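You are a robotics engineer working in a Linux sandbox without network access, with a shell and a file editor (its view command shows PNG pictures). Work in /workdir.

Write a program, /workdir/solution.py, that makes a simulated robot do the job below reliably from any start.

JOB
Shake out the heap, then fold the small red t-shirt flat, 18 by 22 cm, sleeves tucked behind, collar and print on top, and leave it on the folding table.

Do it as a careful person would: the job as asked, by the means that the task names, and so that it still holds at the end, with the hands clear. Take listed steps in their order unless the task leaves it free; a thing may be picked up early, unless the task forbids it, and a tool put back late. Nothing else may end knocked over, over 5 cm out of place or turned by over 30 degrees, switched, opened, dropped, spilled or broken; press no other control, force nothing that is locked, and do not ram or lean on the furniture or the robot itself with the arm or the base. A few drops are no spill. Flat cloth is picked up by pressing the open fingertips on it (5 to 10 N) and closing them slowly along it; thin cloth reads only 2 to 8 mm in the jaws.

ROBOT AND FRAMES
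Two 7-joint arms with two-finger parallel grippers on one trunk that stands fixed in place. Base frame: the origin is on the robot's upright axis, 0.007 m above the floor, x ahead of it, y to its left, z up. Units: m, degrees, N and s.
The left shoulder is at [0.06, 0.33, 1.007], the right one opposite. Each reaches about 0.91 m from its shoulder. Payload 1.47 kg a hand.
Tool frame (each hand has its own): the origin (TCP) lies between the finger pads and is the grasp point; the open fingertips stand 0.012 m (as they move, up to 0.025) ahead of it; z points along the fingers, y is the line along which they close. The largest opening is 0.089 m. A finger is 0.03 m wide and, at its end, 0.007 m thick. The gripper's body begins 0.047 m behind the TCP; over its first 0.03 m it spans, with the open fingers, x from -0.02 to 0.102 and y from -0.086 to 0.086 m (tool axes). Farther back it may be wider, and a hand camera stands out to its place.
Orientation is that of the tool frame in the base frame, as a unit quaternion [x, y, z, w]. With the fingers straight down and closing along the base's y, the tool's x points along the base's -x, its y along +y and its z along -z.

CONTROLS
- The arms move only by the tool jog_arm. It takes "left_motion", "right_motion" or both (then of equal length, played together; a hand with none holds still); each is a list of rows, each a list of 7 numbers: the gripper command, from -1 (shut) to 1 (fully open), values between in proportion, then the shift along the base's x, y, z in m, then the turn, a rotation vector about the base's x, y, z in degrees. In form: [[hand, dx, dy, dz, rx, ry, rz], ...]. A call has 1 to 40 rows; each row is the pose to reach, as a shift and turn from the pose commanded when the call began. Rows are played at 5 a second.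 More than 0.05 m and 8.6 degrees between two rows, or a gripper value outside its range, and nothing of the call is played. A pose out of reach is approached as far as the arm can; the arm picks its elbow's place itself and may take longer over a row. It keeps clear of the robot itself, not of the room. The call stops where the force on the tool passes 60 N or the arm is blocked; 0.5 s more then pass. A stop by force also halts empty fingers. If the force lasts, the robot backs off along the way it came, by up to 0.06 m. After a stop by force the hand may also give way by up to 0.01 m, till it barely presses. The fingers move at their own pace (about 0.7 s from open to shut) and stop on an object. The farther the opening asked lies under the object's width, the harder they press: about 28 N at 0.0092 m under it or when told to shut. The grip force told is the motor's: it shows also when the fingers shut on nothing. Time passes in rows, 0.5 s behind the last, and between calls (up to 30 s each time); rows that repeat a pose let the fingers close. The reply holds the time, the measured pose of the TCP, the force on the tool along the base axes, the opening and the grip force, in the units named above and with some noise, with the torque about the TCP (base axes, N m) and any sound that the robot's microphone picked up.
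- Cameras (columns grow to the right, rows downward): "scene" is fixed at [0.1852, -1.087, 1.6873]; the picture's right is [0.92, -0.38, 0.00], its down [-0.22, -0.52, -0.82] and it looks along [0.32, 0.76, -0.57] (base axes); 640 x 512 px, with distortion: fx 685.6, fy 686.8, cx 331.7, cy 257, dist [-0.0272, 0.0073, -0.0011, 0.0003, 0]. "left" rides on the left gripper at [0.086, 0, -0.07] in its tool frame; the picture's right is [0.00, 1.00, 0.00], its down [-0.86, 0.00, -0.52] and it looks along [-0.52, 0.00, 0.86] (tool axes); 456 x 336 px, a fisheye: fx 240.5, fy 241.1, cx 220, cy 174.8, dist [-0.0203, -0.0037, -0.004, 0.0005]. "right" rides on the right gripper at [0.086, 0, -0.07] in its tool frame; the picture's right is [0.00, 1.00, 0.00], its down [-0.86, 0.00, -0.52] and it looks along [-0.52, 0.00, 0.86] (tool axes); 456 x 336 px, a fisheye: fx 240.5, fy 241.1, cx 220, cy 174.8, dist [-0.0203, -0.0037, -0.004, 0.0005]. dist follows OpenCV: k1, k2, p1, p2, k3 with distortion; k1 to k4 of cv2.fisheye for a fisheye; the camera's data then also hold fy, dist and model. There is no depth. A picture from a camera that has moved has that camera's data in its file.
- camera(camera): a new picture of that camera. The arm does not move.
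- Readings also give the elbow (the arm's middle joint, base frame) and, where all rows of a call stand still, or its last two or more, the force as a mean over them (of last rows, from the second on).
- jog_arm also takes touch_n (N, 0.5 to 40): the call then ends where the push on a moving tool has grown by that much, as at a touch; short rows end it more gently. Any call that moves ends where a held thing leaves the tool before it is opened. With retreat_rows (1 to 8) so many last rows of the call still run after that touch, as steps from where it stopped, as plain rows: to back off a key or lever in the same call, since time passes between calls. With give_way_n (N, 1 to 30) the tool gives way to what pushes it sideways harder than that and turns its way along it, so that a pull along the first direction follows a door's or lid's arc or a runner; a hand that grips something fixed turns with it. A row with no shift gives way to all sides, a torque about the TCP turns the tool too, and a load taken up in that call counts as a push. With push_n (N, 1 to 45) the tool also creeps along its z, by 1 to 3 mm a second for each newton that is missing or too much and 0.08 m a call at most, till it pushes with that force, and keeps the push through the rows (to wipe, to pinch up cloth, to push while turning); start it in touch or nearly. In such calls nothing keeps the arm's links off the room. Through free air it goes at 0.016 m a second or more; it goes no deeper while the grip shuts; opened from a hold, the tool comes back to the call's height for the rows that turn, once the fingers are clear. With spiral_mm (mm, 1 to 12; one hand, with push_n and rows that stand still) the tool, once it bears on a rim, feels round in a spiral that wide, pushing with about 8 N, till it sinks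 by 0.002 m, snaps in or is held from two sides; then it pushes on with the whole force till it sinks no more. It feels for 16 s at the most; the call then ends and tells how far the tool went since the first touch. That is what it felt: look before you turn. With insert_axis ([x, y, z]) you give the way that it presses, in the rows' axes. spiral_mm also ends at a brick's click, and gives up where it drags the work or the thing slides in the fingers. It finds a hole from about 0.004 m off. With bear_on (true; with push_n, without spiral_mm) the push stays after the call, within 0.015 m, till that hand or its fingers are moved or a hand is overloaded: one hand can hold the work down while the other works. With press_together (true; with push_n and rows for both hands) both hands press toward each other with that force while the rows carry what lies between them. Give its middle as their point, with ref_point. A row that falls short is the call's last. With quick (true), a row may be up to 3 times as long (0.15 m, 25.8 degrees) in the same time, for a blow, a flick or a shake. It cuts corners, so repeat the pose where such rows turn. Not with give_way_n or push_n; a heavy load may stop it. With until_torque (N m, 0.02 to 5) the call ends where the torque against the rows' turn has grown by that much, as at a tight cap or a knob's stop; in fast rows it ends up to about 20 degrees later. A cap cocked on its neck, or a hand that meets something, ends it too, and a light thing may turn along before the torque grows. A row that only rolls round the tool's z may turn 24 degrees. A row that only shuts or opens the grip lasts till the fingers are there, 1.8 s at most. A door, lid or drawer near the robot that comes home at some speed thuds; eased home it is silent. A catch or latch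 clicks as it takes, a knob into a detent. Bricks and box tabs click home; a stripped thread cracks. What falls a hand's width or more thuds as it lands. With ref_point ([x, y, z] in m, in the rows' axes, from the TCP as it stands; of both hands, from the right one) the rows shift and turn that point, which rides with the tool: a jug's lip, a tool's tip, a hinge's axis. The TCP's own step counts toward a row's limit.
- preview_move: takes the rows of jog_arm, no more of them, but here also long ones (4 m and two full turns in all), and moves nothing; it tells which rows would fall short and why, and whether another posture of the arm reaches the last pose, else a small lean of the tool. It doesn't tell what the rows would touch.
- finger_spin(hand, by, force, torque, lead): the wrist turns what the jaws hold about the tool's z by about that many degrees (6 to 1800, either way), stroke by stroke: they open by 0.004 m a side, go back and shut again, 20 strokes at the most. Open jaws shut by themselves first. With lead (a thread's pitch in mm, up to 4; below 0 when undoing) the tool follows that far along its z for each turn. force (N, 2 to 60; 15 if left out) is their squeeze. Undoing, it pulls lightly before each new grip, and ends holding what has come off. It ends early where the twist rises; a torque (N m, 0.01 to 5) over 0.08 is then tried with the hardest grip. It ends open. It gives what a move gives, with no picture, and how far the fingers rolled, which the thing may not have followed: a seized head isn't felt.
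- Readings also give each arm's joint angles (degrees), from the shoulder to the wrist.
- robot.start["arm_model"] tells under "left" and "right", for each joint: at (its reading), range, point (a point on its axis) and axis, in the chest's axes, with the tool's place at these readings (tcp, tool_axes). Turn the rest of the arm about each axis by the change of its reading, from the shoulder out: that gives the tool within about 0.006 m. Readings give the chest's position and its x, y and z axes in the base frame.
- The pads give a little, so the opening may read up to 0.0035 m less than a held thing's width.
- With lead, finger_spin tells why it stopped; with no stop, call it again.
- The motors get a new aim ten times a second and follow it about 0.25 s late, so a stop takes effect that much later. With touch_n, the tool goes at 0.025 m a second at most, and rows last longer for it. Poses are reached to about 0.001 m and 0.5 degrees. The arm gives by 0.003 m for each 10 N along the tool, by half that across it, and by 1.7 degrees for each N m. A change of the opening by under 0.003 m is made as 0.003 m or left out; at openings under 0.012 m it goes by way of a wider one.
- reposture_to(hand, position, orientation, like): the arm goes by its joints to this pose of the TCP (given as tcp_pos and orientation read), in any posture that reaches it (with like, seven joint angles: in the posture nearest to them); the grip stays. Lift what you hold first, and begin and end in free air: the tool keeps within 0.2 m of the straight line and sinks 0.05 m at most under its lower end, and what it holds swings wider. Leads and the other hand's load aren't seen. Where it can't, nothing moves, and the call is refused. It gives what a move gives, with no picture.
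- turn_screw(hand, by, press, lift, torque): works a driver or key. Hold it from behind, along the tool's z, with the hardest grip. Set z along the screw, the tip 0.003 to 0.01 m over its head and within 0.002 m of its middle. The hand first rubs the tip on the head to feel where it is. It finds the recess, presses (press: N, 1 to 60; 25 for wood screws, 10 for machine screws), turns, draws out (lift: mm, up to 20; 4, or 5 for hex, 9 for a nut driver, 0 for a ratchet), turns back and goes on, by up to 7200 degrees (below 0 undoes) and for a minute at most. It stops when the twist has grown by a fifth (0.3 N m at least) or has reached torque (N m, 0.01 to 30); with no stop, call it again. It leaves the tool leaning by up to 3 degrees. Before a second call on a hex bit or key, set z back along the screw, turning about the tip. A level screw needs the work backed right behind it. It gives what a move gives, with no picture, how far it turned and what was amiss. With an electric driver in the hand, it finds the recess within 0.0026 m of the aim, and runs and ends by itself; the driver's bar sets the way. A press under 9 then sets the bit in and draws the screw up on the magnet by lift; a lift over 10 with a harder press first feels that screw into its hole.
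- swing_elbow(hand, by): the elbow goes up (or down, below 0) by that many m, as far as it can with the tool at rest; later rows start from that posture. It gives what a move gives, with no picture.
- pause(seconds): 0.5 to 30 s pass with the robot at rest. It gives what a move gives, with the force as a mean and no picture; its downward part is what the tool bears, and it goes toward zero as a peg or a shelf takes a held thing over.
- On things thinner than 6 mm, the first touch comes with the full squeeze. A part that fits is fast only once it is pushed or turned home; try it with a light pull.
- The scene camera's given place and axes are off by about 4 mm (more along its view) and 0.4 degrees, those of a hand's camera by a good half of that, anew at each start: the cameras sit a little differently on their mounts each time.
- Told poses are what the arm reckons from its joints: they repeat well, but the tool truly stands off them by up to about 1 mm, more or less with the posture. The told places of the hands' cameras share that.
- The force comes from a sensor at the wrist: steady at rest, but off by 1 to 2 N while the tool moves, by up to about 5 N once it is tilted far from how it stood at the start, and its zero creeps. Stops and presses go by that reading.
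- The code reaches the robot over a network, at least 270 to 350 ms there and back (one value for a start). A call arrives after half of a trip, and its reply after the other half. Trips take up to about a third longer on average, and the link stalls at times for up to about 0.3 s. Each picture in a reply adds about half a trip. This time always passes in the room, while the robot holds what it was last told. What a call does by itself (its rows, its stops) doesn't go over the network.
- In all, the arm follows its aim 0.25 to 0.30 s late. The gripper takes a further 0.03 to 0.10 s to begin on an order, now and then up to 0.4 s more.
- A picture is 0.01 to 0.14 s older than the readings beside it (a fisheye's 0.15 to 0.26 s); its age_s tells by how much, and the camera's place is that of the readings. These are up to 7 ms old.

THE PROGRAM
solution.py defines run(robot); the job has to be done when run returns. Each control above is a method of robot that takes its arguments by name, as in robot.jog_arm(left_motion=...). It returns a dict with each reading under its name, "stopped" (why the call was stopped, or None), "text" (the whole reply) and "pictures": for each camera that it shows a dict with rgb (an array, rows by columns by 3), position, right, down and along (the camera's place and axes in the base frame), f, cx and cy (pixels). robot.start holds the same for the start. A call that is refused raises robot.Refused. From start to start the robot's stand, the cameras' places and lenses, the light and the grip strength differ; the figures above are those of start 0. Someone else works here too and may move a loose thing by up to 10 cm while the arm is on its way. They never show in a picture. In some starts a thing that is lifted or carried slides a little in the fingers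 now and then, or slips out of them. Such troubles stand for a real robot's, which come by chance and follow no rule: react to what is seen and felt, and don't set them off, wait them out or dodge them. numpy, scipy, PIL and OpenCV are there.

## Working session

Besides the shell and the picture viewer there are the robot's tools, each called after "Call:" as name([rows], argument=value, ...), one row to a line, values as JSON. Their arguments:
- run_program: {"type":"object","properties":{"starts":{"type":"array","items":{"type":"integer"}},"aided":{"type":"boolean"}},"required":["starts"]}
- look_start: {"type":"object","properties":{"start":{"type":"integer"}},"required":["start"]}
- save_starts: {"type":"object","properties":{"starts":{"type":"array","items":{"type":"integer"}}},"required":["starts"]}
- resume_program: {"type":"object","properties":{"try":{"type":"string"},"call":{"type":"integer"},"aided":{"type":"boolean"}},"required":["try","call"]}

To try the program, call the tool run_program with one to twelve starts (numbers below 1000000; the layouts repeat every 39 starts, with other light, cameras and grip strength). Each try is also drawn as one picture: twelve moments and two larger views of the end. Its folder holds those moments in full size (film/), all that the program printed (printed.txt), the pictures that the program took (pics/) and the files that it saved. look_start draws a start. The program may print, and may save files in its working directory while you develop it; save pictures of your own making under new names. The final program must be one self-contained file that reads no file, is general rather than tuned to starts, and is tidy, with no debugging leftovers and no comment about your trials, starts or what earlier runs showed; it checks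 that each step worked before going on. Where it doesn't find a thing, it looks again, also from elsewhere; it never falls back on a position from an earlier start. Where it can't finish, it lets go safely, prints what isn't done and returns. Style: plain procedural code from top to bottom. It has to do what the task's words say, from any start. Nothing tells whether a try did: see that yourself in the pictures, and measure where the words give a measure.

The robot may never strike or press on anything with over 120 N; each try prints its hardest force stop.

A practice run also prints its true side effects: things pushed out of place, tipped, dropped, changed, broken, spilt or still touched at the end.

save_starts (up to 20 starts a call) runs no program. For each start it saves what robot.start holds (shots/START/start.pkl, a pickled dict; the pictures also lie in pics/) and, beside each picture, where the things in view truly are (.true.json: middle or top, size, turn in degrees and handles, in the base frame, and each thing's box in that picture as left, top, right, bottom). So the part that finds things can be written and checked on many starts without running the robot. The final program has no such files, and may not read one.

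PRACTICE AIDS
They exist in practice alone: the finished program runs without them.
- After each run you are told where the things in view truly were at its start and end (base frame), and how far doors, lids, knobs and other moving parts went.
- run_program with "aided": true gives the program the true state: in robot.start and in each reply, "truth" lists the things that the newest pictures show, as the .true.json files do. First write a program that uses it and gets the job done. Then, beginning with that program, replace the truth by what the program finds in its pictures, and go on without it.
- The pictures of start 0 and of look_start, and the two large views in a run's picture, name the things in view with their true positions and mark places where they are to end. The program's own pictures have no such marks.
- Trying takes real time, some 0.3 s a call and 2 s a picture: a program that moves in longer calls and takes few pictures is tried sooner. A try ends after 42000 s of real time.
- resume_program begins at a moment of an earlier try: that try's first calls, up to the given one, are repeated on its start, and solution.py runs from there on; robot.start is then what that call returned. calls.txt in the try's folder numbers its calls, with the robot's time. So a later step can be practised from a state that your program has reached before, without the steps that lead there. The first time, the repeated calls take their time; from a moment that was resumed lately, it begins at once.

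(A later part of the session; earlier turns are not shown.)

```bash
cd /workdir/dev/parts; cat 40_shaking.py
```

```text
# ---------------------------------------------------------------- shaking out

HEM_CORNERS = np.multiply(HALF_CUT["hem"], [[1, 1], [1, -1]])
OUTWARD_STROKES = {hand: np.array([-0.025, 0.035 * SIDE[hand]]) for hand in HANDS}


def shake_rows(hands, begin, stroke):
    middle = np.mean([begin[hand]["point"] for hand in hands], axis=0)
    steps = [{hand: (middle + 0.96 * (begin[hand]["point"] - middle) - drop * UP, None, None) for hand in hands}
             for drop in (stroke, 0, stroke, 0, 0)]
    return plan(together(*steps), begin, **FASTEST)


def shake(hands):
    """Jerk the hanging shirt up and down."""
    rows = first(shake_rows(hands, posture(), stroke) for stroke in (0.13, 0.08, 0.04, 0.0))
    perform(rows, "shake the shirt", quick=True)
    check_hold(hands)


def trail_rows(hand, begin):
    """Rows that hang the shirt from one hand, and rows that then draw it along the table toward the far arm."""
    held, side = begin[hand]["point"], SIDE[rig["far"]]
    lift = at(held[:2] - 0.03 * heading(outward(hand, held)), max(held[2], 0.15))
    for half, z, toward, x in itertools.product((0.23, 0.15), (0.54, 0.45), (side, -side), (-0.07, -0.1)):
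        ys = np.array([0.03 - half, 0.11 - half, half]) * toward - 0.05
        poses = [(point, relaxed(hand, point), None) for point in np.column_stack([[x] * 3, ys, [z, z - 0.09, 0.045]])]
        up = plan({hand: [(lift, None, None, 2), poses[0]]}, begin, **BRISK)
        out = up and plan({hand: poses[1:]}, up[-1], **BRISK)
        if out and shake_rows([hand], up[-1], 0.08):
            return up, out
    return None, None


def leave_drawn_out(hand, rows):
    """Let go at the end of a draw. The shirt's trailing end, which hung lowest, is the one to take next."""
    way = unit((rows[-1][hand]["point"] - rows[0][hand]["point"])[:2])
    rig.update(tried=[], draws=rig["draws"] + 1, promising=-way)
    let_go([hand], {hand: 0.04 * way})


def shake_by_one_hand(hand):
    up, out = trail_rows(hand, posture())
    perform(up, "lift the shirt", quick=True)
    shake([hand])
    perform(out, "draw the shirt out", quick=True)
    leave_drawn_out(hand, out)


def span_of(state):
    """The line from the right hand to the left: its middle, the way it faces and its length."""
    left, right = state["left"]["point"][:2], state["right"]["point"][:2]
    return (left + right) / 2, wrap(bearing(left - right) - 90), np.linalg.norm(left - right)


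def yaw_of(tool):
    """The side that the camera would be on if the fingers were swung straight down."""
    return np.degrees(np.arctan2(tool[1, 0] + tool[0, 1], tool[0, 0] - tool[1, 1]))


def both_hands(begin, middle, facing, gap, z):
    """Waypoints at the ends of a level line; the hands turn along with it as far as is easy."""
    step = {}
    for hand in HANDS:
        point = at(middle + SIDE[hand] * gap / 2 * heading(facing + 90), z)
        yaw = yaw_of(begin[hand]["tool"]) + facing - span_of(begin)[1]
        yaw = outward(hand, point) + np.clip(wrap(yaw - outward(hand, point)), -75, 75)
        step[hand] = point, relaxed(hand, point, yaw), None
    return step


def stretch_rows(begin, gap):
    middle, facing, _ = span_of(begin)
    return plan(together(both_hands(begin, middle, facing, gap, begin["left"]["point"][2])), begin, step=0.01)


def hoist_rows(begin):
    """Rows that lift two pinches and turn the shirt to hang along the table's front, with room to stretch it."""
    middle, facing, gap = span_of(begin)
    goals = (-0.11, -0.06), (-0.14, -0.02), (-0.13, -0.1), (-0.2, -0.06), (-0.08, -0.14)
    for lead, goal in itertools.product((0.0, 0.2), goals):
        steps = [both_hands(begin, middle + max(share, lead) * (goal - middle), (1 - share) * facing, gap,
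                            0.13 + 0.3 * share ** 0.6) for share in np.linspace(0, 1, 3 + int(abs(facing) / 25))]
        rows = plan(together(*steps), begin, **BRISK)
        if rows and stretch_rows(rows[-1], 0.52):
            return rows
    return None


def stretch():
    """Draw the hands apart until the cloth between them is just taut."""
    perform(first(stretch_rows(posture(), gap) for gap in (0.52, 0.48, 0.42)), "stretch the shirt", touch_n=3)
    check_hold(HANDS)


def fling_rows(begin, end, travel, depth, backswing):
    """Rows to the start of a swing, and the swing that throws the shirt out and lays it down."""
    gap = span_of(begin)[2] - 0.008
    ahead = np.array([1, 1, 1, 1, 1, 1, 0.95, 0.7, 0.35, 0]) * travel
    ahead[:3] -= backswing * np.array([1, 1, 0.55])
    heights = 0.04 + np.array([0.39, 0.41, 0.38, 0.32, 0.43, 0.36, 0.22, 0.11, 0.06, 0]) * min(1, depth / 0.38)
    steps = [both_hands(begin, end + [x, 0], 0, gap, z) for x, z in zip(ahead, heights)]
    ready = plan(together(both_hands(begin, end + [travel - 0.4 * backswing, 0], 0, gap, heights[0])), begin, **BRISK)
    swing = ready and plan(together(*steps), ready[-1], **FASTEST)
    return (ready, swing) if swing and len(swing) == len(steps) else None


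def awkwardness(places):
    """How far these places lie beyond where the hands can pinch: over the table's end or by the towel warmer."""
    beyond = np.maximum(-0.31 - places[:, 1], places[:, 1] - np.interp(places[:, 0], [-0.1, 0], [0.2, 0.12]))
    return 100 * (beyond.clip(0) ** 2).sum()


def lay_sites(gap, depth, xs, wanted):
    """Where the hands may end a throw and how far they travel back in it, best first.

    The `wanted` points of the hanging shirt should land where they are easy to pinch."""
    half, sites = np.array([0, gap / 2]), []
    for x, y, travel in itertools.product(xs, np.arange(-0.2, 0.08, 0.01), np.arange(0, 0.25, 0.02)):
        end = np.array([x, y])
        if all(np.linalg.norm(at(end + [travel, 0] + SIDE[hand] * half, min(depth + 0.09, 0.47)) - shoulder(hand)) < 0.89
               for hand in HANDS):
            cost = awkwardness(end + np.vstack([wanted, half, -half])) - travel - 0.7 * x - 0.1 * SIDE[rig["far"]] * y
            sites.append((cost, end, travel))
    return [site[1:] for site in sorted(sites, key=lambda site: site[0])]


def hung(grips, points):
    """Points of the cut when the shirt hangs from two grips: how far below them and to the left of their middle."""
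    along = unit(grips[0] - grips[1])
    below = across(along) * np.sign(([0.22, 0.0] - grips[0]) @ across(along) + 1e-9)
    return (points - (grips[0] + grips[1]) / 2) @ np.column_stack([below, along])


def slide_rows(x, y):
    """Rows that shift both hands along the table with the shirt's edge between them."""
    begin = posture()
    middle, facing, gap = span_of(begin)
    steps = [both_hands(begin, middle + shift, facing, gap, 0.042)
             for shift in np.linspace((0, 0), (x, y), 3 + int(abs(y) / 0.04))[1:]]
    return plan(together(*steps), begin, margin=0.004)


def handy_for_far_arm(points):
    """Whether the far hand reaches these points with ease, without passing close by the other shoulder."""
    near, far = shoulder(rig["near"])[:2], shoulder(rig["far"])[:2]
    passing = SIDE[rig["far"]] * unit(points - far) @ across(near - far)
    return (np.linalg.norm(points - far, axis=-1) < 0.78) & (passing > 0.2)


def slide_within_reach():
    """Draw the laid shirt along the table until the far hand will be able to take what the near one holds."""
    near, far = tcp_of(rig["near"])[:2], tcp_of(rig["far"])[:2]
    shifts = [y for y in SIDE[rig["far"]] * np.arange(0.28, 0.03, -0.02)
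              if far[1] + y > RIGHT + 0.03 and not handy_for_far_arm(near + [0, 0.9 * y])]
    rows = first(slide_rows(0, y) for y in shifts)
    log("slide", shifts[:1], rows and rows[-1][rig["near"]]["point"], rig["why"], rows and str(rows[-1][rig["near"]]["joints"].round().astype(int)))
    if rows:
        perform(rows, "draw the shirt along")


def make_sure_it_landed():
    """If none of the thrown shirt is seen beyond the hands, draw it further onto the table, lest it slide off."""
    x, landed = span_of(posture())[0][0], np.zeros_like(ON_TABLE)
    for camera in ("scene", *HANDS):
        landed |= shirt_cells(photograph(camera)) & ON_TABLE & (MAP[..., 0] > x + 0.06)
        if area_of(landed) > 0.012:
            return
    log("short landing", area_of(landed))
    inward = np.arange(-0.06 - x, 0.02, -0.02)
    if len(inward):
        perform(first(slide_rows(shift, 0) for shift in inward), "get the shirt onto the table")


def shake_by_both_hands(grips):
    """Lift, stretch and shake the pinched shirt and throw it out flat; `grips` are the held points of the cut, if known."""
    perform(hoist_rows(posture()), "lift the shirt", quick=True)
    check_hold(HANDS)
    stretch()
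    shake(HANDS)
    stretch()
    gap = span_of(posture())[2]
    known = grips is not None and abs(np.linalg.norm(grips[0] - grips[1]) - gap) < 0.08
    last = known and throws_needed(grips) < 1
    if known:
        below = hung(grips, CUT)[:, 0]
        depth, wanted = max(below.max(), 0.27), hung(grips, CUT if last else HEM_CORNERS)
        xs = (-0.13, -0.15) if last else [np.interp(-below.min(), [0.05, 0.15], [-0.135, -0.115])]
    else:
        depth, wanted, xs = np.interp(gap, [0.36, 0.46], [0.35, 0.29]), [(0.25, 0.2), (0.25, -0.2)], [-0.115]
    sites = lay_sites(gap, depth, xs, wanted)
    throws = (fling_rows(posture(), *site, depth, backswing)
              for some in (sites[:12], sites[12:]) for backswing in (0.22, 0.14, 0.05) for site in some)
    ready, swing = first(throws) or (None, None)
    perform(ready, "carry the shirt", quick=True)
    perform(swing, "lay the shirt out", quick=True)
    log("laid", gap, known, last, span_of(swing[3])[0] - span_of(swing[-1])[0], span_of(swing[-1])[:2])
    handing_over = known and grips[HANDS.index(rig["near"]), 0] < 0.12
    if last and slide_rows(-0.02, 0):
        perform(slide_rows(-0.02, 0), "draw the shirt smooth")
    elif handing_over:
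        slide_within_reach()
    make_sure_it_landed()
    rig.update(draws=0, gap=gap, promising=np.array([-0.3, SIDE[rig["far"]]] if last else [1.0, 0.0]))
    let_go(HANDS if handing_over else [rig["near"]], OUTWARD_STROKES)


def put_down(shaking):
    """After a setback: open the hands. A shirt that is being shaken is drawn out along the table first."""
    keeper = first(hand for hand in (rig["near"], rig["far"]) if shaking and holds(hand) and tcp_of(hand)[2] > 0.08)
    others = [hand for hand in HANDS if hand != keeper and rig["grip"][hand] < 0.9]
    if others:
        let_go(others)
    if keeper:
        rows = first(route({OTHER[keeper]: pose}) for pose in parking_poses(OTHER[keeper]))
        if rows:
            play(rows, quick=True)
        up, out = trail_rows(keeper, posture())
        if up:
            play(up + out, quick=True)
            return leave_drawn_out(keeper, out)
        low = at(np.clip(tcp_of(keeper)[:2], (-0.08, -0.2), (0.1, 0.05)), 0.06)
        rows = plan({keeper: [(low, relaxed(keeper, low), None)]}, margin=0.0)
        if rows:
            play(rows, quick=True)
        let_go([keeper])


def crowding(left, right):
    """0 where both hands can pinch at these points with ease, up to 1 where they hardly can, more where not."""
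    shares = np.linspace(0, 1, 12)[:, None]
    arms = [point + shares * (shoulder(hand)[:2] - point) for hand, point in zip(HANDS, (left, right))]
    reach = max(np.linalg.norm(arm[0] - arm[-1]) for arm in arms)
    apart = np.linalg.norm(arms[0][:, None] - arms[1], axis=2)
    passing = min(apart[-1].min(), apart[:, -1].min())
    warmer = np.linalg.norm(np.maximum([0.05, 0.21] - np.vstack(arms), 0), axis=1).min()
    crossed = abs(wrap(bearing(left - right) - 90 + rig["yaw"]))
    return max(0, (reach - 0.82) / 0.05, (0.15 - apart.min()) / 0.16, (0.21 - passing) / 0.09, (0.12 - warmer) / 0.05,
               (crossed - 70) / 50)


def throws_needed(grips):
    """About how many throws have to follow one by these grips, until the shirt lies flat on its face.

    The last throw is by the hem's corners, each in the hand of its own side. A throw by a hem corner and the sleeve
    above it leaves that corner in front, for the far hand to take."""
    at_hem, sides = grips[:, 0] < 0.12, np.sign(grips[:, 1])
    if at_hem.all():
        off = np.linalg.norm(HEM_CORNERS[:, None] - grips, axis=2).min(0).max()
        return min(4 * off, 0.6) + (1.1 if sides[0] < sides[1] else 0)
    if not at_hem.any():
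        return 2.9
    if sides[0] != sides[1]:
        return 3.9
    return (1.5 if sides[0] == SIDE[rig["far"]] else 2.3) - 6 * hung(grips, CUT)[:, 0].min()


def corner_spots(view, lie):
    """Places to pinch at the corners of the lying shirt, with the point of the cut there and a measure of doubt.

    What the far hand still holds is among them, and is surer than any new pinch."""
    spots, mirror = [], [1, -1 if lie["face_up"] else 1]
    for corner, inward, bend in corners_of(view["shirt"]):
        grip = on_cut(lie, corner)
        near = np.linalg.norm(lie["rim"] - corner, axis=1) < 0.05
        doubt = 0.4 * (1 - lie["match"][near].mean()) + 4 * min(SPREAD[0].query(grip)[0], 0.1) if lie["sure"] else 0
        depth = np.interp(bend, [45, 65], [0.018, 0.009]) if lie["sure"] or not rig["draws"] else 0.018
        point = np.maximum(corner + depth * inward, SAFELY_ON)
        if view["shirt"][cell_of(point)]:
            spots.append({"point": point, "closing": bearing(inward), "leeway": 90, "opening": 0.04, "held": False,
                          "grip": on_cut(lie, point) * mirror, "doubt": doubt + max(0, 1 - bend / 70)})
    if holds(rig["far"]):
        point = tcp_of(rig["far"])[:2]
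        grip = on_cut(lie, point) * mirror
        for corner in HEM_CORNERS:
            grip = 0.96 * corner if np.linalg.norm(grip - corner) < 0.11 else grip
        spots = [spot for spot in spots if np.linalg.norm(spot["point"] - point) > 0.17]
        spots.append({"point": point, "held": True, "grip": grip, "doubt": -0.8})
    return spots


def making_way(begin, spot):
    """Rows that carry the near hand's pinch round to where it lets the far hand take and lift its spot."""
    near, far = rig["near"], rig["far"]
    held = begin[near]["point"][:2]
    start = bearing(held - spot["point"])
    radius = np.clip(0.85 * np.linalg.norm(held - spot["point"]), 0.22, 0.3)
    for angle in sorted(SIDE[near] * np.array([-20, 10, 40, 70, 95]), key=lambda angle: abs(angle - start)):
        arc = [at(spot["point"] + radius * heading(angle), 0.11) for angle in np.linspace(start, angle, 4)[1:]]
        if arc[-1][1] > RIGHT - 0.08 and crowding(**{near: arc[-1][:2], far: spot["point"]}) < 0.6:
            rows = plan({near: [(at(held - 0.01 * heading(outward(near, held)), 0.07), None, None)]
                         + [(point, relaxed(near, point), None) for point in arc]}, begin, step=0.06, swing=20)
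            if rows and (hoist_rows(rows[-1]) if spot["held"] else approach({far: spot}, hoist_rows, rows[-1], tries=4)):
                return rows
    return None


def pinch_pair(view, pair):
    """Pinch two corners, at once or one after the other; False, with nothing moved, if neither can be done."""
    near, far = rig["near"], rig["far"]
    free = {hand: spot for hand, spot in pair.items() if not spot["held"]}
    way = crowding(pair["left"]["point"], pair["right"]["point"]) < 1 and approach(free, hoist_rows)
    if way:
        pinch(view, free, way)
        return True
    way = approach({near: pair[near]}, lambda state: making_way(state, pair[far]), tries=2)
    if way:
        pinch(view, {near: pair[near]}, way)
        perform(making_way(posture(), pair[far]), "make way for the other hand", quick=True)
        if far in free:
            pinch(view, {far: pair[far]}, approach({far: pair[far]}, hoist_rows))
    return bool(way)


def pair_cost(left, right, sure):
    """The lower, the sooner a throw by these two spots leads to the shirt lying flat; infinite if it is of no use.

    Of a shirt whose cut can't be made out, the ends of a long draw are worth a throw, and so is a corner that has
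    fallen forward from between two such ends."""
    apart = np.linalg.norm(left["point"] - right["point"])
    cost = left["doubt"] + right["doubt"] + 0.3 * min(1, crowding(left["point"], right["point"]))
    if sure and apart > 0.17:
        grips = np.array([left["grip"], right["grip"]])
        repeats = sum(np.abs(grips - earlier).max() < 0.08 for earlier in rig["tried"][-4:])
        return cost + throws_needed(grips) + 0.3 * repeats ** 2
    if rig["draws"] and apart > max(0.43 - 0.06 * rig["draws"], 0.25):
        return cost - 4 * apart
    held, free = (left, right) if left["held"] else (right, left)
    forward = free["point"][0] - held["point"][0]
    if held["held"] and rig["gap"] > 0.465 and forward > 0.13 and free["doubt"] < 0.3 and 0.22 < apart < 0.47:
        return cost + 5 - forward
    return np.inf


def shake_out(view, lie):
    """One round of shaking, by the most promising corners that the hands can take.

    A shapeless shirt is hung from one corner and drawn out long; after that it is thrown by two corners."""
    near, far, spots = rig["near"], rig["far"], corner_spots(view, lie)
    middle = MAP[view["shirt"]].mean(0)
    options = [(5.6 + spot["doubt"] - 4 * (spot["point"] - middle) @ rig["promising"], [spot])
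               for spot in spots if not spot["held"]]
    pairs = itertools.product(*[[spot for spot in spots if (hand == far if spot["held"] else pinch_tools(hand, spot))]
                                for hand in HANDS])
    options += [(pair_cost(left, right, lie["sure"]), [left, right]) for left, right in pairs]
    options.sort(key=lambda option: option[0] + rig["luck"].random() * (0.1 + 0.5 * rig["setbacks"]))
    for cost, chosen in options:
        if cost == np.inf or holds(far) and (cost > options[0][0] + 0.8 or not any(spot["held"] for spot in chosen)):
            break
        if len(chosen) == 2:
            closing = bearing(chosen[0]["point"] - chosen[1]["point"])
            grips = np.array([spot["grip"] for spot in chosen]) if lie["sure"] else None
            log("pair", cost, chosen[0]["point"], chosen[1]["point"], grips, "held" * bool(holds(far)))
            if pinch_pair(view, {hand: {**spot, "closing": closing} for hand, spot in zip(HANDS, chosen)}):
                rig["tried"] += [grips] * lie["sure"]
                return shake_by_both_hands(grips)
        else:
            way = approach({near: chosen[0]}, lambda state: trail_rows(near, state)[1], tries=4)
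            log("single", cost, chosen[0]["point"], bool(way))
            if way:
                pinch(view, {near: chosen[0]}, way)
                return shake_by_one_hand(near)
    if not holds(far):
        raise Hindered("found no corner of the shirt within reach")
    return let_go([far], OUTWARD_STROKES)
```

```bash
cd /workdir/dev/parts; cat 50_folding.py 60_main.py
```

```text
# ---------------------------------------------------------------- folding

HALF_STRIP = WIDTH / 2 + 0.002
DRAG_STYLES = ((0.8, 1), (0.8, 0), (0.4, 1), (0.2, 0), (0.5, 0.5), (0, 1), (-0.3, 0))


def fold_way(spot, point, tool, lean):
    """Waypoints that carry a pinch over in an arc. The wrist leans ahead, so that the cloth's edge falls forward."""
    way, shares = unit(spot["travel"]), np.array([0, 0.06, 0.2, 0.4, 0.6, 0.8, 0.94, 1])
    roll = at(across(way), 0) * (0 if lean is None else np.radians(lean) - np.arcsin(-tool[:2, 2] @ way))
    last = turn(roll) @ tool
    clearance = np.interp(np.linalg.norm(spot["travel"]), [0.06, 0.2], [0.01, 0.022]) + 0.012 * abs(last[2, 1])
    end = at(point[:2] + spot["travel"] + 0.02 * (tool - last)[:2, 2], pinch_height(last) + clearance)
    heights = np.maximum(2 * spot["apex"] * np.sqrt(shares * (1 - shares)), spot["rise"] * (1 - shares ** 2))
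    return [(point + share * (end - point) + height * UP, turn(share * roll) @ tool, None)
            for share, height in zip(shares, heights)]


def drag_way(spot, point, tool, style):
    """Waypoints that drag a pinch along its path. The style tells by what shares the wrist turns along and straightens up."""
    turning, straightening = style
    upright, way = turn_between(tool, fingers_down(yaw_of(tool))), []
    for share, (shift, angle) in zip(np.linspace(0, 1, len(spot["path"])), spot["path"]):
        turned = turn(np.radians(turning * angle) * UP) @ turn(share * straightening * upright) @ tool
        way.append((at(point[:2] + shift + 0.02 * (tool - turned)[:2, 2], pinch_height(turned) + 0.012), turned, None))
    return way


def carrying(spots, way_of, styles, begin):
    """Rows that carry the pinches in the first of the styles that the arms can do."""
    return first(plan({hand: way_of(spot, begin[hand]["point"], begin[hand]["tool"], style)
                       for hand, spot in spots.items()}, begin, step=0.03, margin=0.006) for style in styles)


def way_to_carry(spots, way_of, styles):
    return approach(spots, lambda state: carrying(spots, way_of, styles, state))


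def carry(view, spots, way_of, styles, makeshifts):
    """Pinch the spots, carry them and let go; False, with nothing moved, if the arms can't."""
    way = way_to_carry(spots, way_of, styles)
    log("carry", {hand: (spot["point"], spot.get("travel"), spot.get("rise")) for hand, spot in spots.items()}, styles, bool(way) or rig["why"])
    if way:
        pinch(view, spots, way)
        perform(carrying(spots, way_of, styles + makeshifts, posture()), "carry the cloth")
        let_go(spots, {hand: spot["stroke"] for hand, spot in spots.items()})
    return bool(way)


def fold(view, options):
    """Fold by the first of these sets of spots that the arms can manage."""
    return any(carry(view, spots, fold_way, leans, (None, 0, -20, -40))
               for spots in options for leans in ((45, 25), (None, -25)))


def measured(lie, points):
    """How far points lie from the hem toward the collar, and to the left of the shirt's middle line."""
    return spun(points - lie["hem"], -lie["angle"]).T


def flap_spots(view, lie):
    """Spots from which to fold in what stands out beside the strip: sleeves first, then the hem's corners."""
    rim = outline(view["shirt"])
    along, aside = measured(lie, rim)
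    edges = [np.median(np.append(aside[(abs(along - 0.3) < 0.08) & (side * aside > 0)], side)) for side in (1, -1)]
    creases = [edge - np.sign(edge) * HALF_STRIP for edge in edges if abs(edge) < 0.125]
    middle, spots = np.mean(creases or 0), []
    for sleeve, side in itertools.product((True, False), (1, -1)):
        tip = np.argmax(np.where(along > 0.2, side * aside + 0.2 * along, -1) if sleeve else
                        np.where(along < 0.16, side * aside - 0.15 * along, -1))
        inward = unit(MAP[view["shirt"] & (np.linalg.norm(MAP - rim[tip], axis=-1) < 0.04)].mean(0) - rim[tip])
        point, way = np.maximum(rim[tip] + 0.011 * inward, SAFELY_ON), heading(lie["angle"] - 90 * side)
        flap = side * (measured(lie, point)[1] - middle) - HALF_STRIP
        travel = max(2 * flap + np.interp(flap, [0.095, 0.15], [0.012, -0.025]), 0.1) if sleeve else 2 * flap + 0.034
        if side * (aside[tip] - middle) > HALF_STRIP + (0.028 if sleeve else 0.016):
            spots.append({"point": point, "closing": lie["angle"] + 90, "leeway": 90, "opening": 0.035,
                          "travel": max(travel, 0.05) * way, "stroke": 0.04 * way, "rise": 0.005,
                          "apex": 0.01 + travel / 4, "sleeve": sleeve})
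    log("edges", edges, [spot["travel"] for spot in spots])
    return sorted(spots, key=lambda spot: (not spot["sleeve"], len(pinch_tools(rig["near"], spot))))


def ready_to_fold(view, lie):
    """Whether the shirt lies flat on its face, with its sleeves and hem within reach."""
    if not lie["sure"] or lie["face_up"] or area_of(view["shirt"]) < 0.117 * lie["size"] ** 2:
        return False
    marks = np.array([(0.05, 0.154, 0.024), (0.13, 0.153, 0.018), (0.2, 0.152, 0.018), (0.395, 0.11, 0.016),
                      (0.41, 0.07, 0.014), (0.0, 0.09, 0.03), (0.0, 0.0, 0.03), (0.33, 0.17, 0.045)])
    off = cKDTree(lie["rim"]).query([placed(lie, marks[:, :2] * [1, side]) for side in (1, -1)])[0]
    log("marks", *[" ".join(str(round(1000 * value)) for value in row) for row in off])
    return np.all(off < marks[:, 2]) and all(
        any(way_to_carry({hand: spot}, fold_way, (25, None, -25)) for hand in (rig["near"], rig["far"]))
        for spot in flap_spots(view, lie))


def fold_flap(view, spot):
    if not fold(view, [{hand: spot} for hand in (rig["near"], rig["far"])]):
        raise Hindered("could not reach the shirt's side")


def strip_lie(view, lie):
    """The lie set along the middle of the strip that is left once both sides are folded in."""
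    along, aside = measured(lie, MAP[view["shirt"]])
    slope, offset = np.polyfit(along, aside, 1)
    return {"hem": lie["hem"] + spun([along.max() - LENGTH, offset], lie["angle"]), "size": 1.0,
            "angle": lie["angle"] + np.degrees(np.arctan(slope))}


def strip_corners(view, lie):
    """Points just inside the strip's corners, in the shirt's own axes: the shoulders, then the hem's ends."""
    rim = measured(lie, outline(view["shirt"])).T
    return np.array([rim[np.argmax(rim @ [end, 1.2 * side])] - [0.01 * end, 0.01 * side]
                     for end in (1, -1) for side in (1, -1)])


def halving_spots(lie, corners, rise):
    """Spots for both hands at the strip's shoulders. Lifting them by `rise` draws the hem nearer, for a shorter way."""
    drawn = np.interp(rise, [0.01, 0.19, 0.233], [0, 0.105, 0.15])
    travel = -(2 * (corners[:2, 0].mean() - LENGTH + HEIGHT) - 0.04 - drawn) * heading(lie["angle"])
    points = np.maximum(placed(lie, corners[:2]), SAFELY_ON)
    points = min(points, points[::-1], key=lambda pair: crowding(*pair) + crowding(*pair + travel))
    return {hand: {"point": point, "closing": lie["angle"], "leeway": 90, "opening": 0.03, "travel": travel,
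                   "stroke": 0.06 * unit(travel), "rise": rise, "apex": 0.14} for hand, point in zip(HANDS, points)}


def fold_in_half(view, lie, rises):
    """Carry both shoulders over to the hem; False, with nothing moved, if the hands can't from here."""
    return fold(view, [halving_spots(lie, strip_corners(view, lie), rise) for rise in rises])


def strip_goals(lie):
    """Lies along the table's front, as far toward the near arm as the far hand can follow."""
    side, near, far = SIDE[rig["far"]], shoulder(rig["near"])[:2], shoulder(rig["far"])[:2]
    track = np.column_stack([np.full(40, FRONT + 0.04), np.linspace(-0.28, 0.1, 40)])[::int(side)] - far
    within = (np.linalg.norm(track, axis=1) < 0.82) & (side * unit(track) @ across(near - far) > 0.175)
    limit, goals = far[1] + track[within.argmax(), 1], []
    for toward_far, slant, shift in itertools.product((False, True), (10, 0, 20), (0, 0.03, -0.03, 0.06)):
        angle = side * (90 - slant if toward_far else -90 - slant)
        reach = LENGTH / 2 * heading(angle)[1]
        middle = min(limit + side * (abs(reach) - 0.02), 0.2 - reach) + side * shift
        goal = {"hem": np.array([FRONT + 0.022 - spun(STRIP, angle)[:, 0].min(), middle - reach]),
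                "angle": angle, "size": 1.0}
        if placed(goal, STRIP)[:, 1].min() > RIGHT + 0.02 and not UNDER_WARMER[cell_of(placed(goal, STRIP))].any():
            goals.append(goal)
    return [goal for goal in goals if abs(wrap(goal["angle"] - lie["angle"] + 40 * side)) < 100]


def dragging_spots(lie, goal, corners):
    """Pairs of spots at the strip's two ends from which it can be dragged to the goal; leading corners first."""
    spin, middle = wrap(goal["angle"] - lie["angle"]), np.array([LENGTH / 2, 0])
    shares = np.linspace(0, 1, 8)
    paths = np.array([(1 - share) * placed(lie, middle) + share * placed(goal, middle)
                      + spun(corners - middle, lie["angle"] + share * spin) for share in shares])
    paths[1:] += np.maximum(SAFELY_ON - 0.02 - paths[1:].min(1, keepdims=True), 0)
    inward = unit(paths[:, [1, 0, 3, 2]] - paths)
    pushing = (np.diff(paths, axis=0) * inward[1:]).sum(2).clip(0).sum(0) * [6, 6, 2, 2]
    options = []
    for pair in itertools.permutations(range(4), 2):
        reach = max(np.linalg.norm(paths[:, i] - shoulder(hand)[:2], axis=1).max() for hand, i in zip(HANDS, pair))
        if pair[0] // 2 != pair[1] // 2 and reach < 0.87:
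            cost = max(crowding(*step) for step in paths[:, pair]) + pushing[list(pair)].sum()
            options.append((cost, {hand: {"point": np.maximum(paths[0, i], SAFELY_ON), "closing": lie["angle"] + 90,
                                          "leeway": 90, "opening": 0.035,
                                          "stroke": 0.035 * unit(paths[-1, i] - paths[-1, i ^ 1]),
                                          "path": list(zip(paths[:, i] - paths[0, i], shares * spin))}
                                   for hand, i in zip(HANDS, pair)}))
    return [spots for cost, spots in sorted(options, key=lambda option: option[0])[:4]]


def tug_spot(view, lie, goal):
    """A spot on the strip's rim from which one hand can draw it, unturned, toward the goal."""
    rim, middle = outline(view["shirt"]), MAP[view["shirt"]].mean(0)
    shift = np.maximum(placed(goal, [LENGTH / 2, 0]) - middle, SAFELY_ON - rim.min(0))
    return {"point": rim[np.argmax(unit(rim - middle) @ shift)] - 0.012 * unit(shift), "closing": bearing(shift),
            "leeway": 90, "opening": 0.04, "stroke": 0.035 * unit(shift), "path": [(0 * shift, 0), (shift, 0)]}


def swivel(view, lie, rises):
    """Drag the strip to where both hands can fold it in half, or a part of the way; gives how it should lie then."""
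    corners = strip_corners(view, lie)
    workable = (goal for rise in rises for goal in strip_goals(lie)[:6]
                if way_to_carry(halving_spots(goal, corners, rise), fold_way, (None, 25, -25)))

    def dragged(goal):
        log("goal", goal)
        return any(carry(view, spots, drag_way, DRAG_STYLES[:4], DRAG_STYLES[4:])
                   for spots in dragging_spots(lie, goal, corners))

    goal = first(goal for goal in itertools.islice(workable, 3) if dragged(goal))
    if goal:
        return goal
    for goal in strip_goals(lie)[:1]:
        spot, spin = tug_spot(view, lie, goal), wrap(goal["angle"] - lie["angle"])
        if np.linalg.norm(spot["path"][-1][0]) > 0.03 and carry(view, {rig["near"]: spot}, drag_way, DRAG_STYLES[:2], ()):
            return {**lie, "hem": lie["hem"] + spot["path"][-1][0]}
        halfway = {**lie, "hem": (lie["hem"] + goal["hem"]) / 2, "angle": lie["angle"] + spin / 2}
        if abs(spin) > 20 and dragged(halfway):
            return halfway
    raise Hindered("could not bring the shirt's shoulders within reach")


def extent(view, lie):
    """Length and width of the smallest rectangle round the cloth, the length being the side nearer to the lie's axis."""
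    rim = outline(view["shirt"])
    return min((np.ptp(spun(rim, turned - lie["angle"]), axis=0) for turned in range(-20, 21)), key=np.prod)


def flaw_of(view, lie, slack):
    """What is wrong with the folded shirt; None if nothing is."""
    length, width = extent(view, lie)
    log("rect", width, length, area_of(view["shirt"]) / (length * width), area_of(print_cells(view)) * 1e4)
    if area_of(print_cells(view)) < 0.003:
        return "the print is not on top"
    if max(abs(length - HEIGHT), abs(width - WIDTH)) > slack or area_of(view["shirt"]) < 0.75 * length * width:
        return f"the fold is uneven or off size, {100 * width:.0f} by {100 * length:.0f} cm"
    if area_of(view["shirt"] & ~ON_TABLE) > 0.0015:
        return "the shirt hangs over the table's edge"
    return None


# ---------------------------------------------------------------- the job

def fresh_attempt(number):
    rig.update(tried=[], draws=0, gap=0.0, promising=np.array([0.7, SIDE[rig["far"]] * bool(number)]))
    return {"number": number, "throws": 0, "lie": None, "flaps": 0, "drags": 0, "halved": False}


def next_step(attempt):
    """Look at the shirt and do what is due; True once it is folded as asked. Raises Spoilt if it has to be redone."""
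    lie = attempt["lie"]
    view = look(placed(lie, [0.1 if attempt["halved"] else 0.21, 0])[1] if lie else -0.07)
    slack = min(0.02 + 0.004 * attempt["number"], 0.032)

    # Shake it out until it lies flat on its face.
    if not lie:
        lie = recognise(view)
        log("lie", lie["score"], lie["sure"], "up" if lie["face_up"] else "down", wrap(lie["angle"]), lie["hem"], lie["size"], "area", area_of(view["shirt"]))
        if holds(rig["far"]) or not (attempt["throws"] and ready_to_fold(view, lie)):
            shake_out(view, lie)
            attempt["throws"] += 1
            return False

    # Check the finished fold.
    if attempt["halved"]:
        flaw = flaw_of(view, lie, slack)
        if flaw:
            raise Spoilt(flaw)
        return True

    # Fold the sleeves and sides onto the back.
    lie = attempt["lie"] = tracked(view, lie)
    if not lie:
        raise Spoilt("the shirt lost its shape")
    flaps = flap_spots(view, lie)
    if flaps and attempt["flaps"] < 7:
        fold_flap(view, flaps[0])
        attempt["flaps"] += 1
        return False

    # Fold the collar's end over onto the hem's, after turning the strip to where both hands can do so.
    lie = attempt["lie"] = strip_lie(view, lie)
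    length, width = extent(view, lie)
    log("strip", width, length, lie)
    if abs(width - WIDTH) > slack + 0.015 or length < 0.37 or attempt["drags"] > 3:
        raise Spoilt("the sides are not folded in evenly")
    rises = (0.01, 0.19, 0.233)
    attempt["halved"] = fold_in_half(view, lie, rises if attempt["drags"] else rises[:1])
    if not attempt["halved"]:
        attempt["lie"] = swivel(view, lie, rises)
        attempt["drags"] += 1
    return False


def shake_out_and_fold():
    """Work step by step, starting over from the shaking when a fold is spoilt."""
    attempt = fresh_attempt(0)
    for _ in range(120):
        try:
            if next_step(attempt):
                return
            rig["setbacks"] = 0
        except Hindered as trouble:
            log("HINDERED", *str(trouble).split(), rig["why"])
            put_down(not attempt["lie"])
            rig["setbacks"] += 1
            if attempt["lie"] and (isinstance(trouble, Spoilt) or rig["setbacks"] > 3):
                attempt, rig["setbacks"] = fresh_attempt(attempt["number"] + 1), 0
            if rig["setbacks"] > 8 or attempt["number"] > 6:
                raise
    raise Hindered("the shirt would not come to lie flat")


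def run(robot):
    rig.update(robot=robot, start=robot.start, now=robot.start, grip=dict.fromkeys(HANDS, WIDE), setbacks=0,
               luck=np.random.default_rng(0))
    try:
        find_table()
        shake_out_and_fold()
        print("The shirt is shaken out and folded, and lies on the table with its collar and print on top.")
    except Hindered as trouble:
        print(f"Not done: the shirt is not folded as asked ({trouble}).")
```

```bash
cd /workdir/dev/parts; cat 20_vision.py 25_shirt.py
```

```text
# ---------------------------------------------------------------- pictures

CELL = 0.002
MAP_X, MAP_Y = np.arange(-0.30, 0.42, CELL), np.arange(-0.48, 0.64, CELL)
MAP = np.stack(np.meshgrid(MAP_X, MAP_Y, indexing="ij"), -1)
ON_TABLE = (MAP[..., 0] > FRONT) & (MAP[..., 0] < BACK) & (MAP[..., 1] > RIGHT)
UNDER_WARMER = (MAP[..., 0] > 0.06) & (MAP[..., 1] > 0.195)
OPEN_GRIPPER = np.array([
    [[-0.019, 0.040, -0.06], [0.019, 0.060, 0.016]], [[-0.019, -0.060, -0.06], [0.019, -0.040, 0.016]],
    [[-0.021, 0.045, -0.09], [0.021, 0.092, -0.022]], [[-0.021, -0.092, -0.09], [0.021, -0.045, -0.022]],
    [[-0.04, -0.07, -0.2], [0.04, 0.07, -0.062]],
])


def project(picture, points):
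    """Pixels of base-frame points, and which of them the picture covers."""
    rays = np.asarray(points, float) - picture["position"]
    x, y, z = rays @ picture["right"], rays @ picture["down"], rays @ picture["along"]
    k = picture.get("dist", np.zeros(5))
    if picture.get("model") == "fisheye":
        radius = np.hypot(x, y) + 1e-12
        angle = np.arctan2(radius, z)
        gain = angle * np.polyval([k[3], k[2], k[1], k[0], 1], angle ** 2) / radius
        u, v, covered = x * gain, y * gain, angle < 1.02
    else:
        x, y = x / np.maximum(z, 0.01), y / np.maximum(z, 0.01)
        square = x * x + y * y
        gain = np.polyval([k[4], k[1], k[0], 1], np.minimum(square, 2))
        u = x * gain + 2 * k[2] * x * y + k[3] * (square + 2 * x * x)
        v = y * gain + k[2] * (square + 2 * y * y) + 2 * k[3] * x * y
        covered = (z > 0.01) & (square < 2)
    u, v = picture["cx"] + picture["f"] * u, picture["cy"] + picture.get("fy", picture["f"]) * v
    rows, columns = picture["rgb"].shape[:2]
    return u, v, covered & (u > 1) & (u < columns - 2) & (v > 1) & (v < rows - 2)


def sample(picture, points):
    u, v, covered = project(picture, points)
    return cv2.remap(picture["rgb"], u.astype(np.float32), v.astype(np.float32), cv2.INTER_LINEAR), covered


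def behind_boxes(eye, points, boxes):
    rays = points - eye + 1e-9
    hidden = np.zeros(points.shape[:-1], bool)
    for low, high in boxes:
        one, two = (low - eye) / rays, (high - eye) / rays
        enter, leave = np.minimum(one, two).max(-1), np.maximum(one, two).min(-1)
        hidden |= (enter < leave) & (enter < 1) & (leave > 0)
    return hidden


def hidden_cells(camera, eye):
    """Cells of the map that furniture or the robot hide from a camera."""
    coarse = MAP[1::3, 1::3]
    points = np.dstack([coarse, np.full(coarse.shape[:2], 0.004)])
    hidden = behind_boxes(eye, points, FURNITURE[[1, 3]])
    rays, state = unit(points - eye), posture()
    for hand, arm in state.items():
        tcp, tool = arm["point"], arm["tool"]
        hidden |= behind_boxes((eye - tcp) @ tool, (points - tcp) @ tool, OPEN_GRIPPER)
        for ball in arm_balls(hand, arm["joints"])[:12 if hand == camera else None]:
            offset = ball[:3] - eye
            along = rays @ offset
            hidden |= (along > 0) & (offset @ offset - along ** 2 < (ball[3] + 0.015) ** 2)
    return cv2.resize(hidden.astype(np.float32), MAP.shape[1::-1]) > 0


def top_view(camera, picture):
    """A picture redrawn on the table's plane, with the table's colour made neutral."""
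    points = np.dstack([MAP, np.full(MAP.shape[:2], 0.004)])
    rgb, seen = sample(picture, points @ rig["axes"].T + rig["origin"])
    eye = to_table(picture["position"])
    seen &= ~hidden_cells(camera, eye)
    tone = np.log(cv2.GaussianBlur(rgb.astype(np.float32), (0, 0), 0.6) + 6)
    red = tone[..., 0] - tone[..., 1]
    if (seen & ON_TABLE).sum() > 500:
        bare = seen & ON_TABLE & (red < np.percentile(red[seen & ON_TABLE], 8) + 0.15)
        tone -= np.median(tone[bare], axis=0)
    return {"picture": picture, "tone": tone, "seen": seen}


def disc(radius):
    size = 2 * int(round(radius / CELL)) + 1
    return cv2.getStructuringElement(cv2.MORPH_ELLIPSE, (size, size))


def morph(mask, operation, radius):
    return cv2.morphologyEx(mask.astype(np.uint8), operation, disc(radius)) > 0


def cloth_cells(view):
    """Red cloth in a top view, with the print on it filled in."""
    tone, seen = view["tone"], view["seen"]
    red, yellow = tone[..., 0] - tone[..., 1], tone[..., 1] - tone[..., 2]
    strong = seen & ON_TABLE & (red > 0.45)
    if strong.sum() < 100:
        return np.zeros_like(seen)
    cloth = seen & (red > 0.42 * np.median(red[strong])) & (ON_TABLE | (red > yellow + 0.2))
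    cloth |= seen & (yellow > 0.6) & (MAP[..., 0] > FRONT + 0.012) & morph(cloth, cv2.MORPH_DILATE, 0.02)
    return ndimage.binary_fill_holes(morph(morph(cloth, cv2.MORPH_CLOSE, 0.004), cv2.MORPH_OPEN, 0.004))


def shirt_cells(view):
    """The largest patch of red cloth on the table."""
    labels, count = ndimage.label(cloth_cells(view))
    return labels == 1 + np.bincount(labels[ON_TABLE], minlength=count + 2)[1:].argmax()


def outline(mask):
    """The mask's rim in table coordinates, anticlockwise, a point every 4 mm."""
    rim = max(cv2.findContours(mask.astype(np.uint8), cv2.RETR_EXTERNAL, cv2.CHAIN_APPROX_NONE)[0], key=len)[:, 0]
    rim = ndimage.gaussian_filter1d(MAP[rim[:, 1], rim[:, 0]], 1.0, axis=0, mode="wrap")
    return evenly(rim, 0.004)


def evenly(polygon, step):
    closed = np.vstack([polygon, polygon[:1]])
    length = np.concatenate([[0], np.cumsum(np.linalg.norm(np.diff(closed, axis=0), axis=1))])
    stations = np.arange(0, length[-1], step)
    return np.column_stack([np.interp(stations, length, values) for values in closed.T])


def corners_of(mask):
    """Convex corners of a mask: (point, inward direction, turn in degrees)."""
    rim = outline(mask)
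    behind, ahead = unit(rim - np.roll(rim, 7, 0)), unit(np.roll(rim, -7, 0) - rim)
    bend = wrap(bearing(ahead.T) - bearing(behind.T))
    peaks = np.flatnonzero((bend == ndimage.maximum_filter1d(bend, 13, mode="wrap")) & (bend > 25))
    return [(rim[i], unit(ahead[i] - behind[i]), bend[i]) for i in peaks]


def cell_of(points):
    index = np.round((np.asarray(points) - MAP[0, 0]) / CELL).astype(int)
    return np.clip(index[..., 0], 0, len(MAP_X) - 1), np.clip(index[..., 1], 0, len(MAP_Y) - 1)


def local_shift(earlier, view, point):
    """How far the cloth round a point lies off its place in an earlier view, and the share that still differs."""
    mask, now = earlier["shirt"], cloth_cells(view)
    distance = np.linalg.norm(MAP - point, axis=-1)
    near = view["seen"] & earlier["seen"] & (distance < 0.06)
    if near.sum() < 500:
        return np.zeros(2), 0.0
    weight = np.exp(-(distance[near] / 0.035) ** 2)
    shifts = np.array(list(itertools.product(np.arange(-0.024, 0.025, CELL), repeat=2)))
    wrong = (mask[cell_of(MAP[near] - shifts[:, None])] != now[near]) @ weight / weight.sum()
    best = np.argmin(wrong + np.linalg.norm(shifts, axis=1))
    return shifts[best], wrong[best]


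def tip_shift(view, point):
    """The way from a point to the corner of cloth that was dragged off it, and 1 if there is none, else 0."""
    labels, inside = ndimage.label(cloth_cells(view))[0], morph(view["seen"], cv2.MORPH_ERODE, 0.012)
    tips = [(1000 * np.linalg.norm(corner - point) - bend, corner + 0.011 * inward - point)
            for label in np.flatnonzero(np.bincount(labels[ON_TABLE]) > 150)[1:]
            for corner, inward, bend in corners_of(labels == label)
            if inside[cell_of(corner)] and np.linalg.norm(corner - point) < 0.08]
    return (min(tips, key=lambda tip: tip[0])[1], 0) if tips else (np.zeros(2), 1)


def area_of(mask):
    return mask.sum() * CELL ** 2


# ---------------------------------------------------------------- recognising the shirt

# The shirt's cut as it lies face down: x from the hem to the collar, y to the wearer's left.
LENGTH = 0.42
WIDTH, HEIGHT = 0.18, 0.22
HALF_CUT = {"hem": (0.0, 0.155), "armpit": (0.247, 0.152), "cuff": (0.233, 0.196), "sleeve": (0.315, 0.246),
            "shoulder": (0.378, 0.15), "collar": (LENGTH, 0.048), "neck": (0.404, 0.026)}
CUT = np.vstack([np.array(list(HALF_CUT.values())) * [1, -1], list(HALF_CUT.values())[::-1]])
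STRIP = np.array([(0, -1), (0.4, -1), (LENGTH, -0.53), (LENGTH, 0.53), (0.4, 1), (0, 1)]) * [1, WIDTH / 2]
PRINT_MIDDLE, PRINT_SIZE = np.array([0.287, 0.0]), np.array([0.115, 0.135])


def normals_of(rim):
    return -across(unit(np.roll(rim, -2, 0) - np.roll(rim, 2, 0)).T).T


def pattern_of(*polygons):
    rims = [evenly(polygon, 0.004) for polygon in polygons]
    return cKDTree(np.vstack(rims)), np.vstack([normals_of(rim) for rim in rims])


SPREAD, PARTLY_FOLDED = pattern_of(CUT), pattern_of(CUT, STRIP)


def spun(points, degrees):
    return np.asarray(points) @ np.array([heading(degrees), heading(degrees + 90)])


def placed(lie, points):
    """Where points of the cut are on the table when the shirt lies so."""
    return lie["hem"] + lie["size"] * spun(points, lie["angle"])


def on_cut(lie, points):
    return spun(points - lie["hem"], -lie["angle"]) / lie["size"]


def cells_within(polygon):
    corners = np.round((polygon - MAP[0, 0]) / CELL).astype(np.int32)[:, ::-1]
    return cv2.fillPoly(np.zeros(MAP.shape[:2], np.uint8), [corners], 1) > 0


def print_cells(view):
    """Cells of the shirt that show the white lettering or the yellow car."""
    green, inner = view["tone"][..., 1], morph(view["shirt"], cv2.MORPH_ERODE, 0.006) & view["seen"]
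    return inner & (green > 0.45 * np.median(green[view["shirt"]]))


def likely_lies(rim, weight, pattern, angles):
    """Placements of the cut that many stretches of a rim vote for."""
    normals, lies = normals_of(rim), []
    for angle in angles:
        mine, its = np.nonzero(normals @ spun(pattern[1], angle).T > 0.95)
        cells = np.round((rim[mine] - spun(pattern[0].data[its] - [0.24, 0], angle)) / 0.005).astype(int)
        low = cells.min(0)
        votes = np.zeros(cells.max(0) - low + 1, np.float32)
        np.add.at(votes, tuple((cells - low).T), weight[mine])
        votes = cv2.GaussianBlur(votes, (0, 0), 1.3)
        middle = (np.unravel_index(votes.argmax(), votes.shape) + low) * 0.005
        lies.append((votes.max(), {"hem": middle - 0.24 * heading(angle), "angle": angle, "size": 1.0}))
    return [lie for _, lie in sorted(lies, key=lambda option: -option[0])[:36]]


def agreement(lie, rim, pattern, slack):
    """For each rim point: how well it lies on the cut's rim, how far outside that it is, and the normal there."""
    points = on_cut(lie, rim)
    nearest = pattern[0].query(points)[1]
    offset, normals = points - pattern[0].data[nearest], pattern[1][nearest]
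    aligned = np.clip(((normals_of(points) * normals).sum(1) - 0.75) / 0.2, 0, 1)
    return aligned * np.exp(-(offset ** 2).sum(1) / (2 * slack ** 2)), (offset * normals).sum(1), normals


def refined(lie, rim, weight, pattern):
    """The lie shifted, turned and sized to fit the rim closely."""
    for slack in (0.012, 0.01, 0.008, 0.006, 0.006):
        match, outside, normals = agreement(lie, rim, pattern, slack)
        points = on_cut(lie, rim)
        slopes = np.column_stack([normals, (across(points.T).T * normals).sum(1), (points * normals).sum(1)])
        weighted = slopes.T * match * weight
        step = np.linalg.solve(weighted @ slopes + np.diag([0.3, 0.3, 0.02, 0.6]),
                               weighted @ outside + [0, 0, 0, 0.6 * (1 - lie["size"])])
        lie = {"hem": placed(lie, step[:2]), "angle": lie["angle"] + np.degrees(step[2]),
               "size": float(np.clip(lie["size"] + step[3], 0.93, 1.07))}
    return lie


def recognise(view):
    """How the shirt's flat part lies: place, turn and size, which face is up, and how sure that is."""
    rim = outline(view["shirt"])
    weight = np.interp(rim[:, 0], [FRONT + 0.03, FRONT + 0.07], [0.25, 1.0])
    printed, best = print_cells(view), None
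    for lie in likely_lies(rim, weight, SPREAD, range(0, 360, 5)):
        lie = refined(lie, rim, weight, SPREAD)
        match = agreement(lie, rim, SPREAD, 0.007)[0]
        run = ndimage.uniform_filter1d(match, 25, mode="wrap")
        stray = view["shirt"] & ~morph(cells_within(placed(lie, CUT)), cv2.MORPH_DILATE, 0.012)
        zone = cells_within(placed(lie, PRINT_MIDDLE + 0.58 * PRINT_SIZE * [(1, 1), (-1, 1), (-1, -1), (1, -1)]))
        shown, astray = (printed & zone).sum() * CELL ** 2, (printed & ~zone).sum() * CELL ** 2
        score = 0.004 * (match * run) @ weight - 12 * stray.sum() * CELL ** 2 + 40 * shown - 20 * astray
        if best is None or score > best["score"]:
            best = {**lie, "score": score, "face_up": shown > 0.0002, "rim": rim, "match": match}
    return {**best, "sure": bool(best["score"] > 0.33 and area_of(view["shirt"]) > 0.062)}


def tracked(view, earlier):
    """How the partly folded shirt lies, given roughly how it should; None if it has lost its shape."""
    rim = outline(view["shirt"])
    weight = np.ones(len(rim))
    guesses = [earlier] + likely_lies(rim, weight, PARTLY_FOLDED, earlier["angle"] + np.arange(-30, 31, 5))
    lies = [refined(lie, rim, weight, PARTLY_FOLDED) for lie in guesses]
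    scores = [agreement(lie, rim, PARTLY_FOLDED, 0.014)[0].mean()
              - min(np.linalg.norm(lie["hem"] - earlier["hem"]), 0.06) for lie in lies]
    log("tracked", max(scores), lies[np.argmax(scores)])
    return lies[np.argmax(scores)] if max(scores) > 0.35 else None
```

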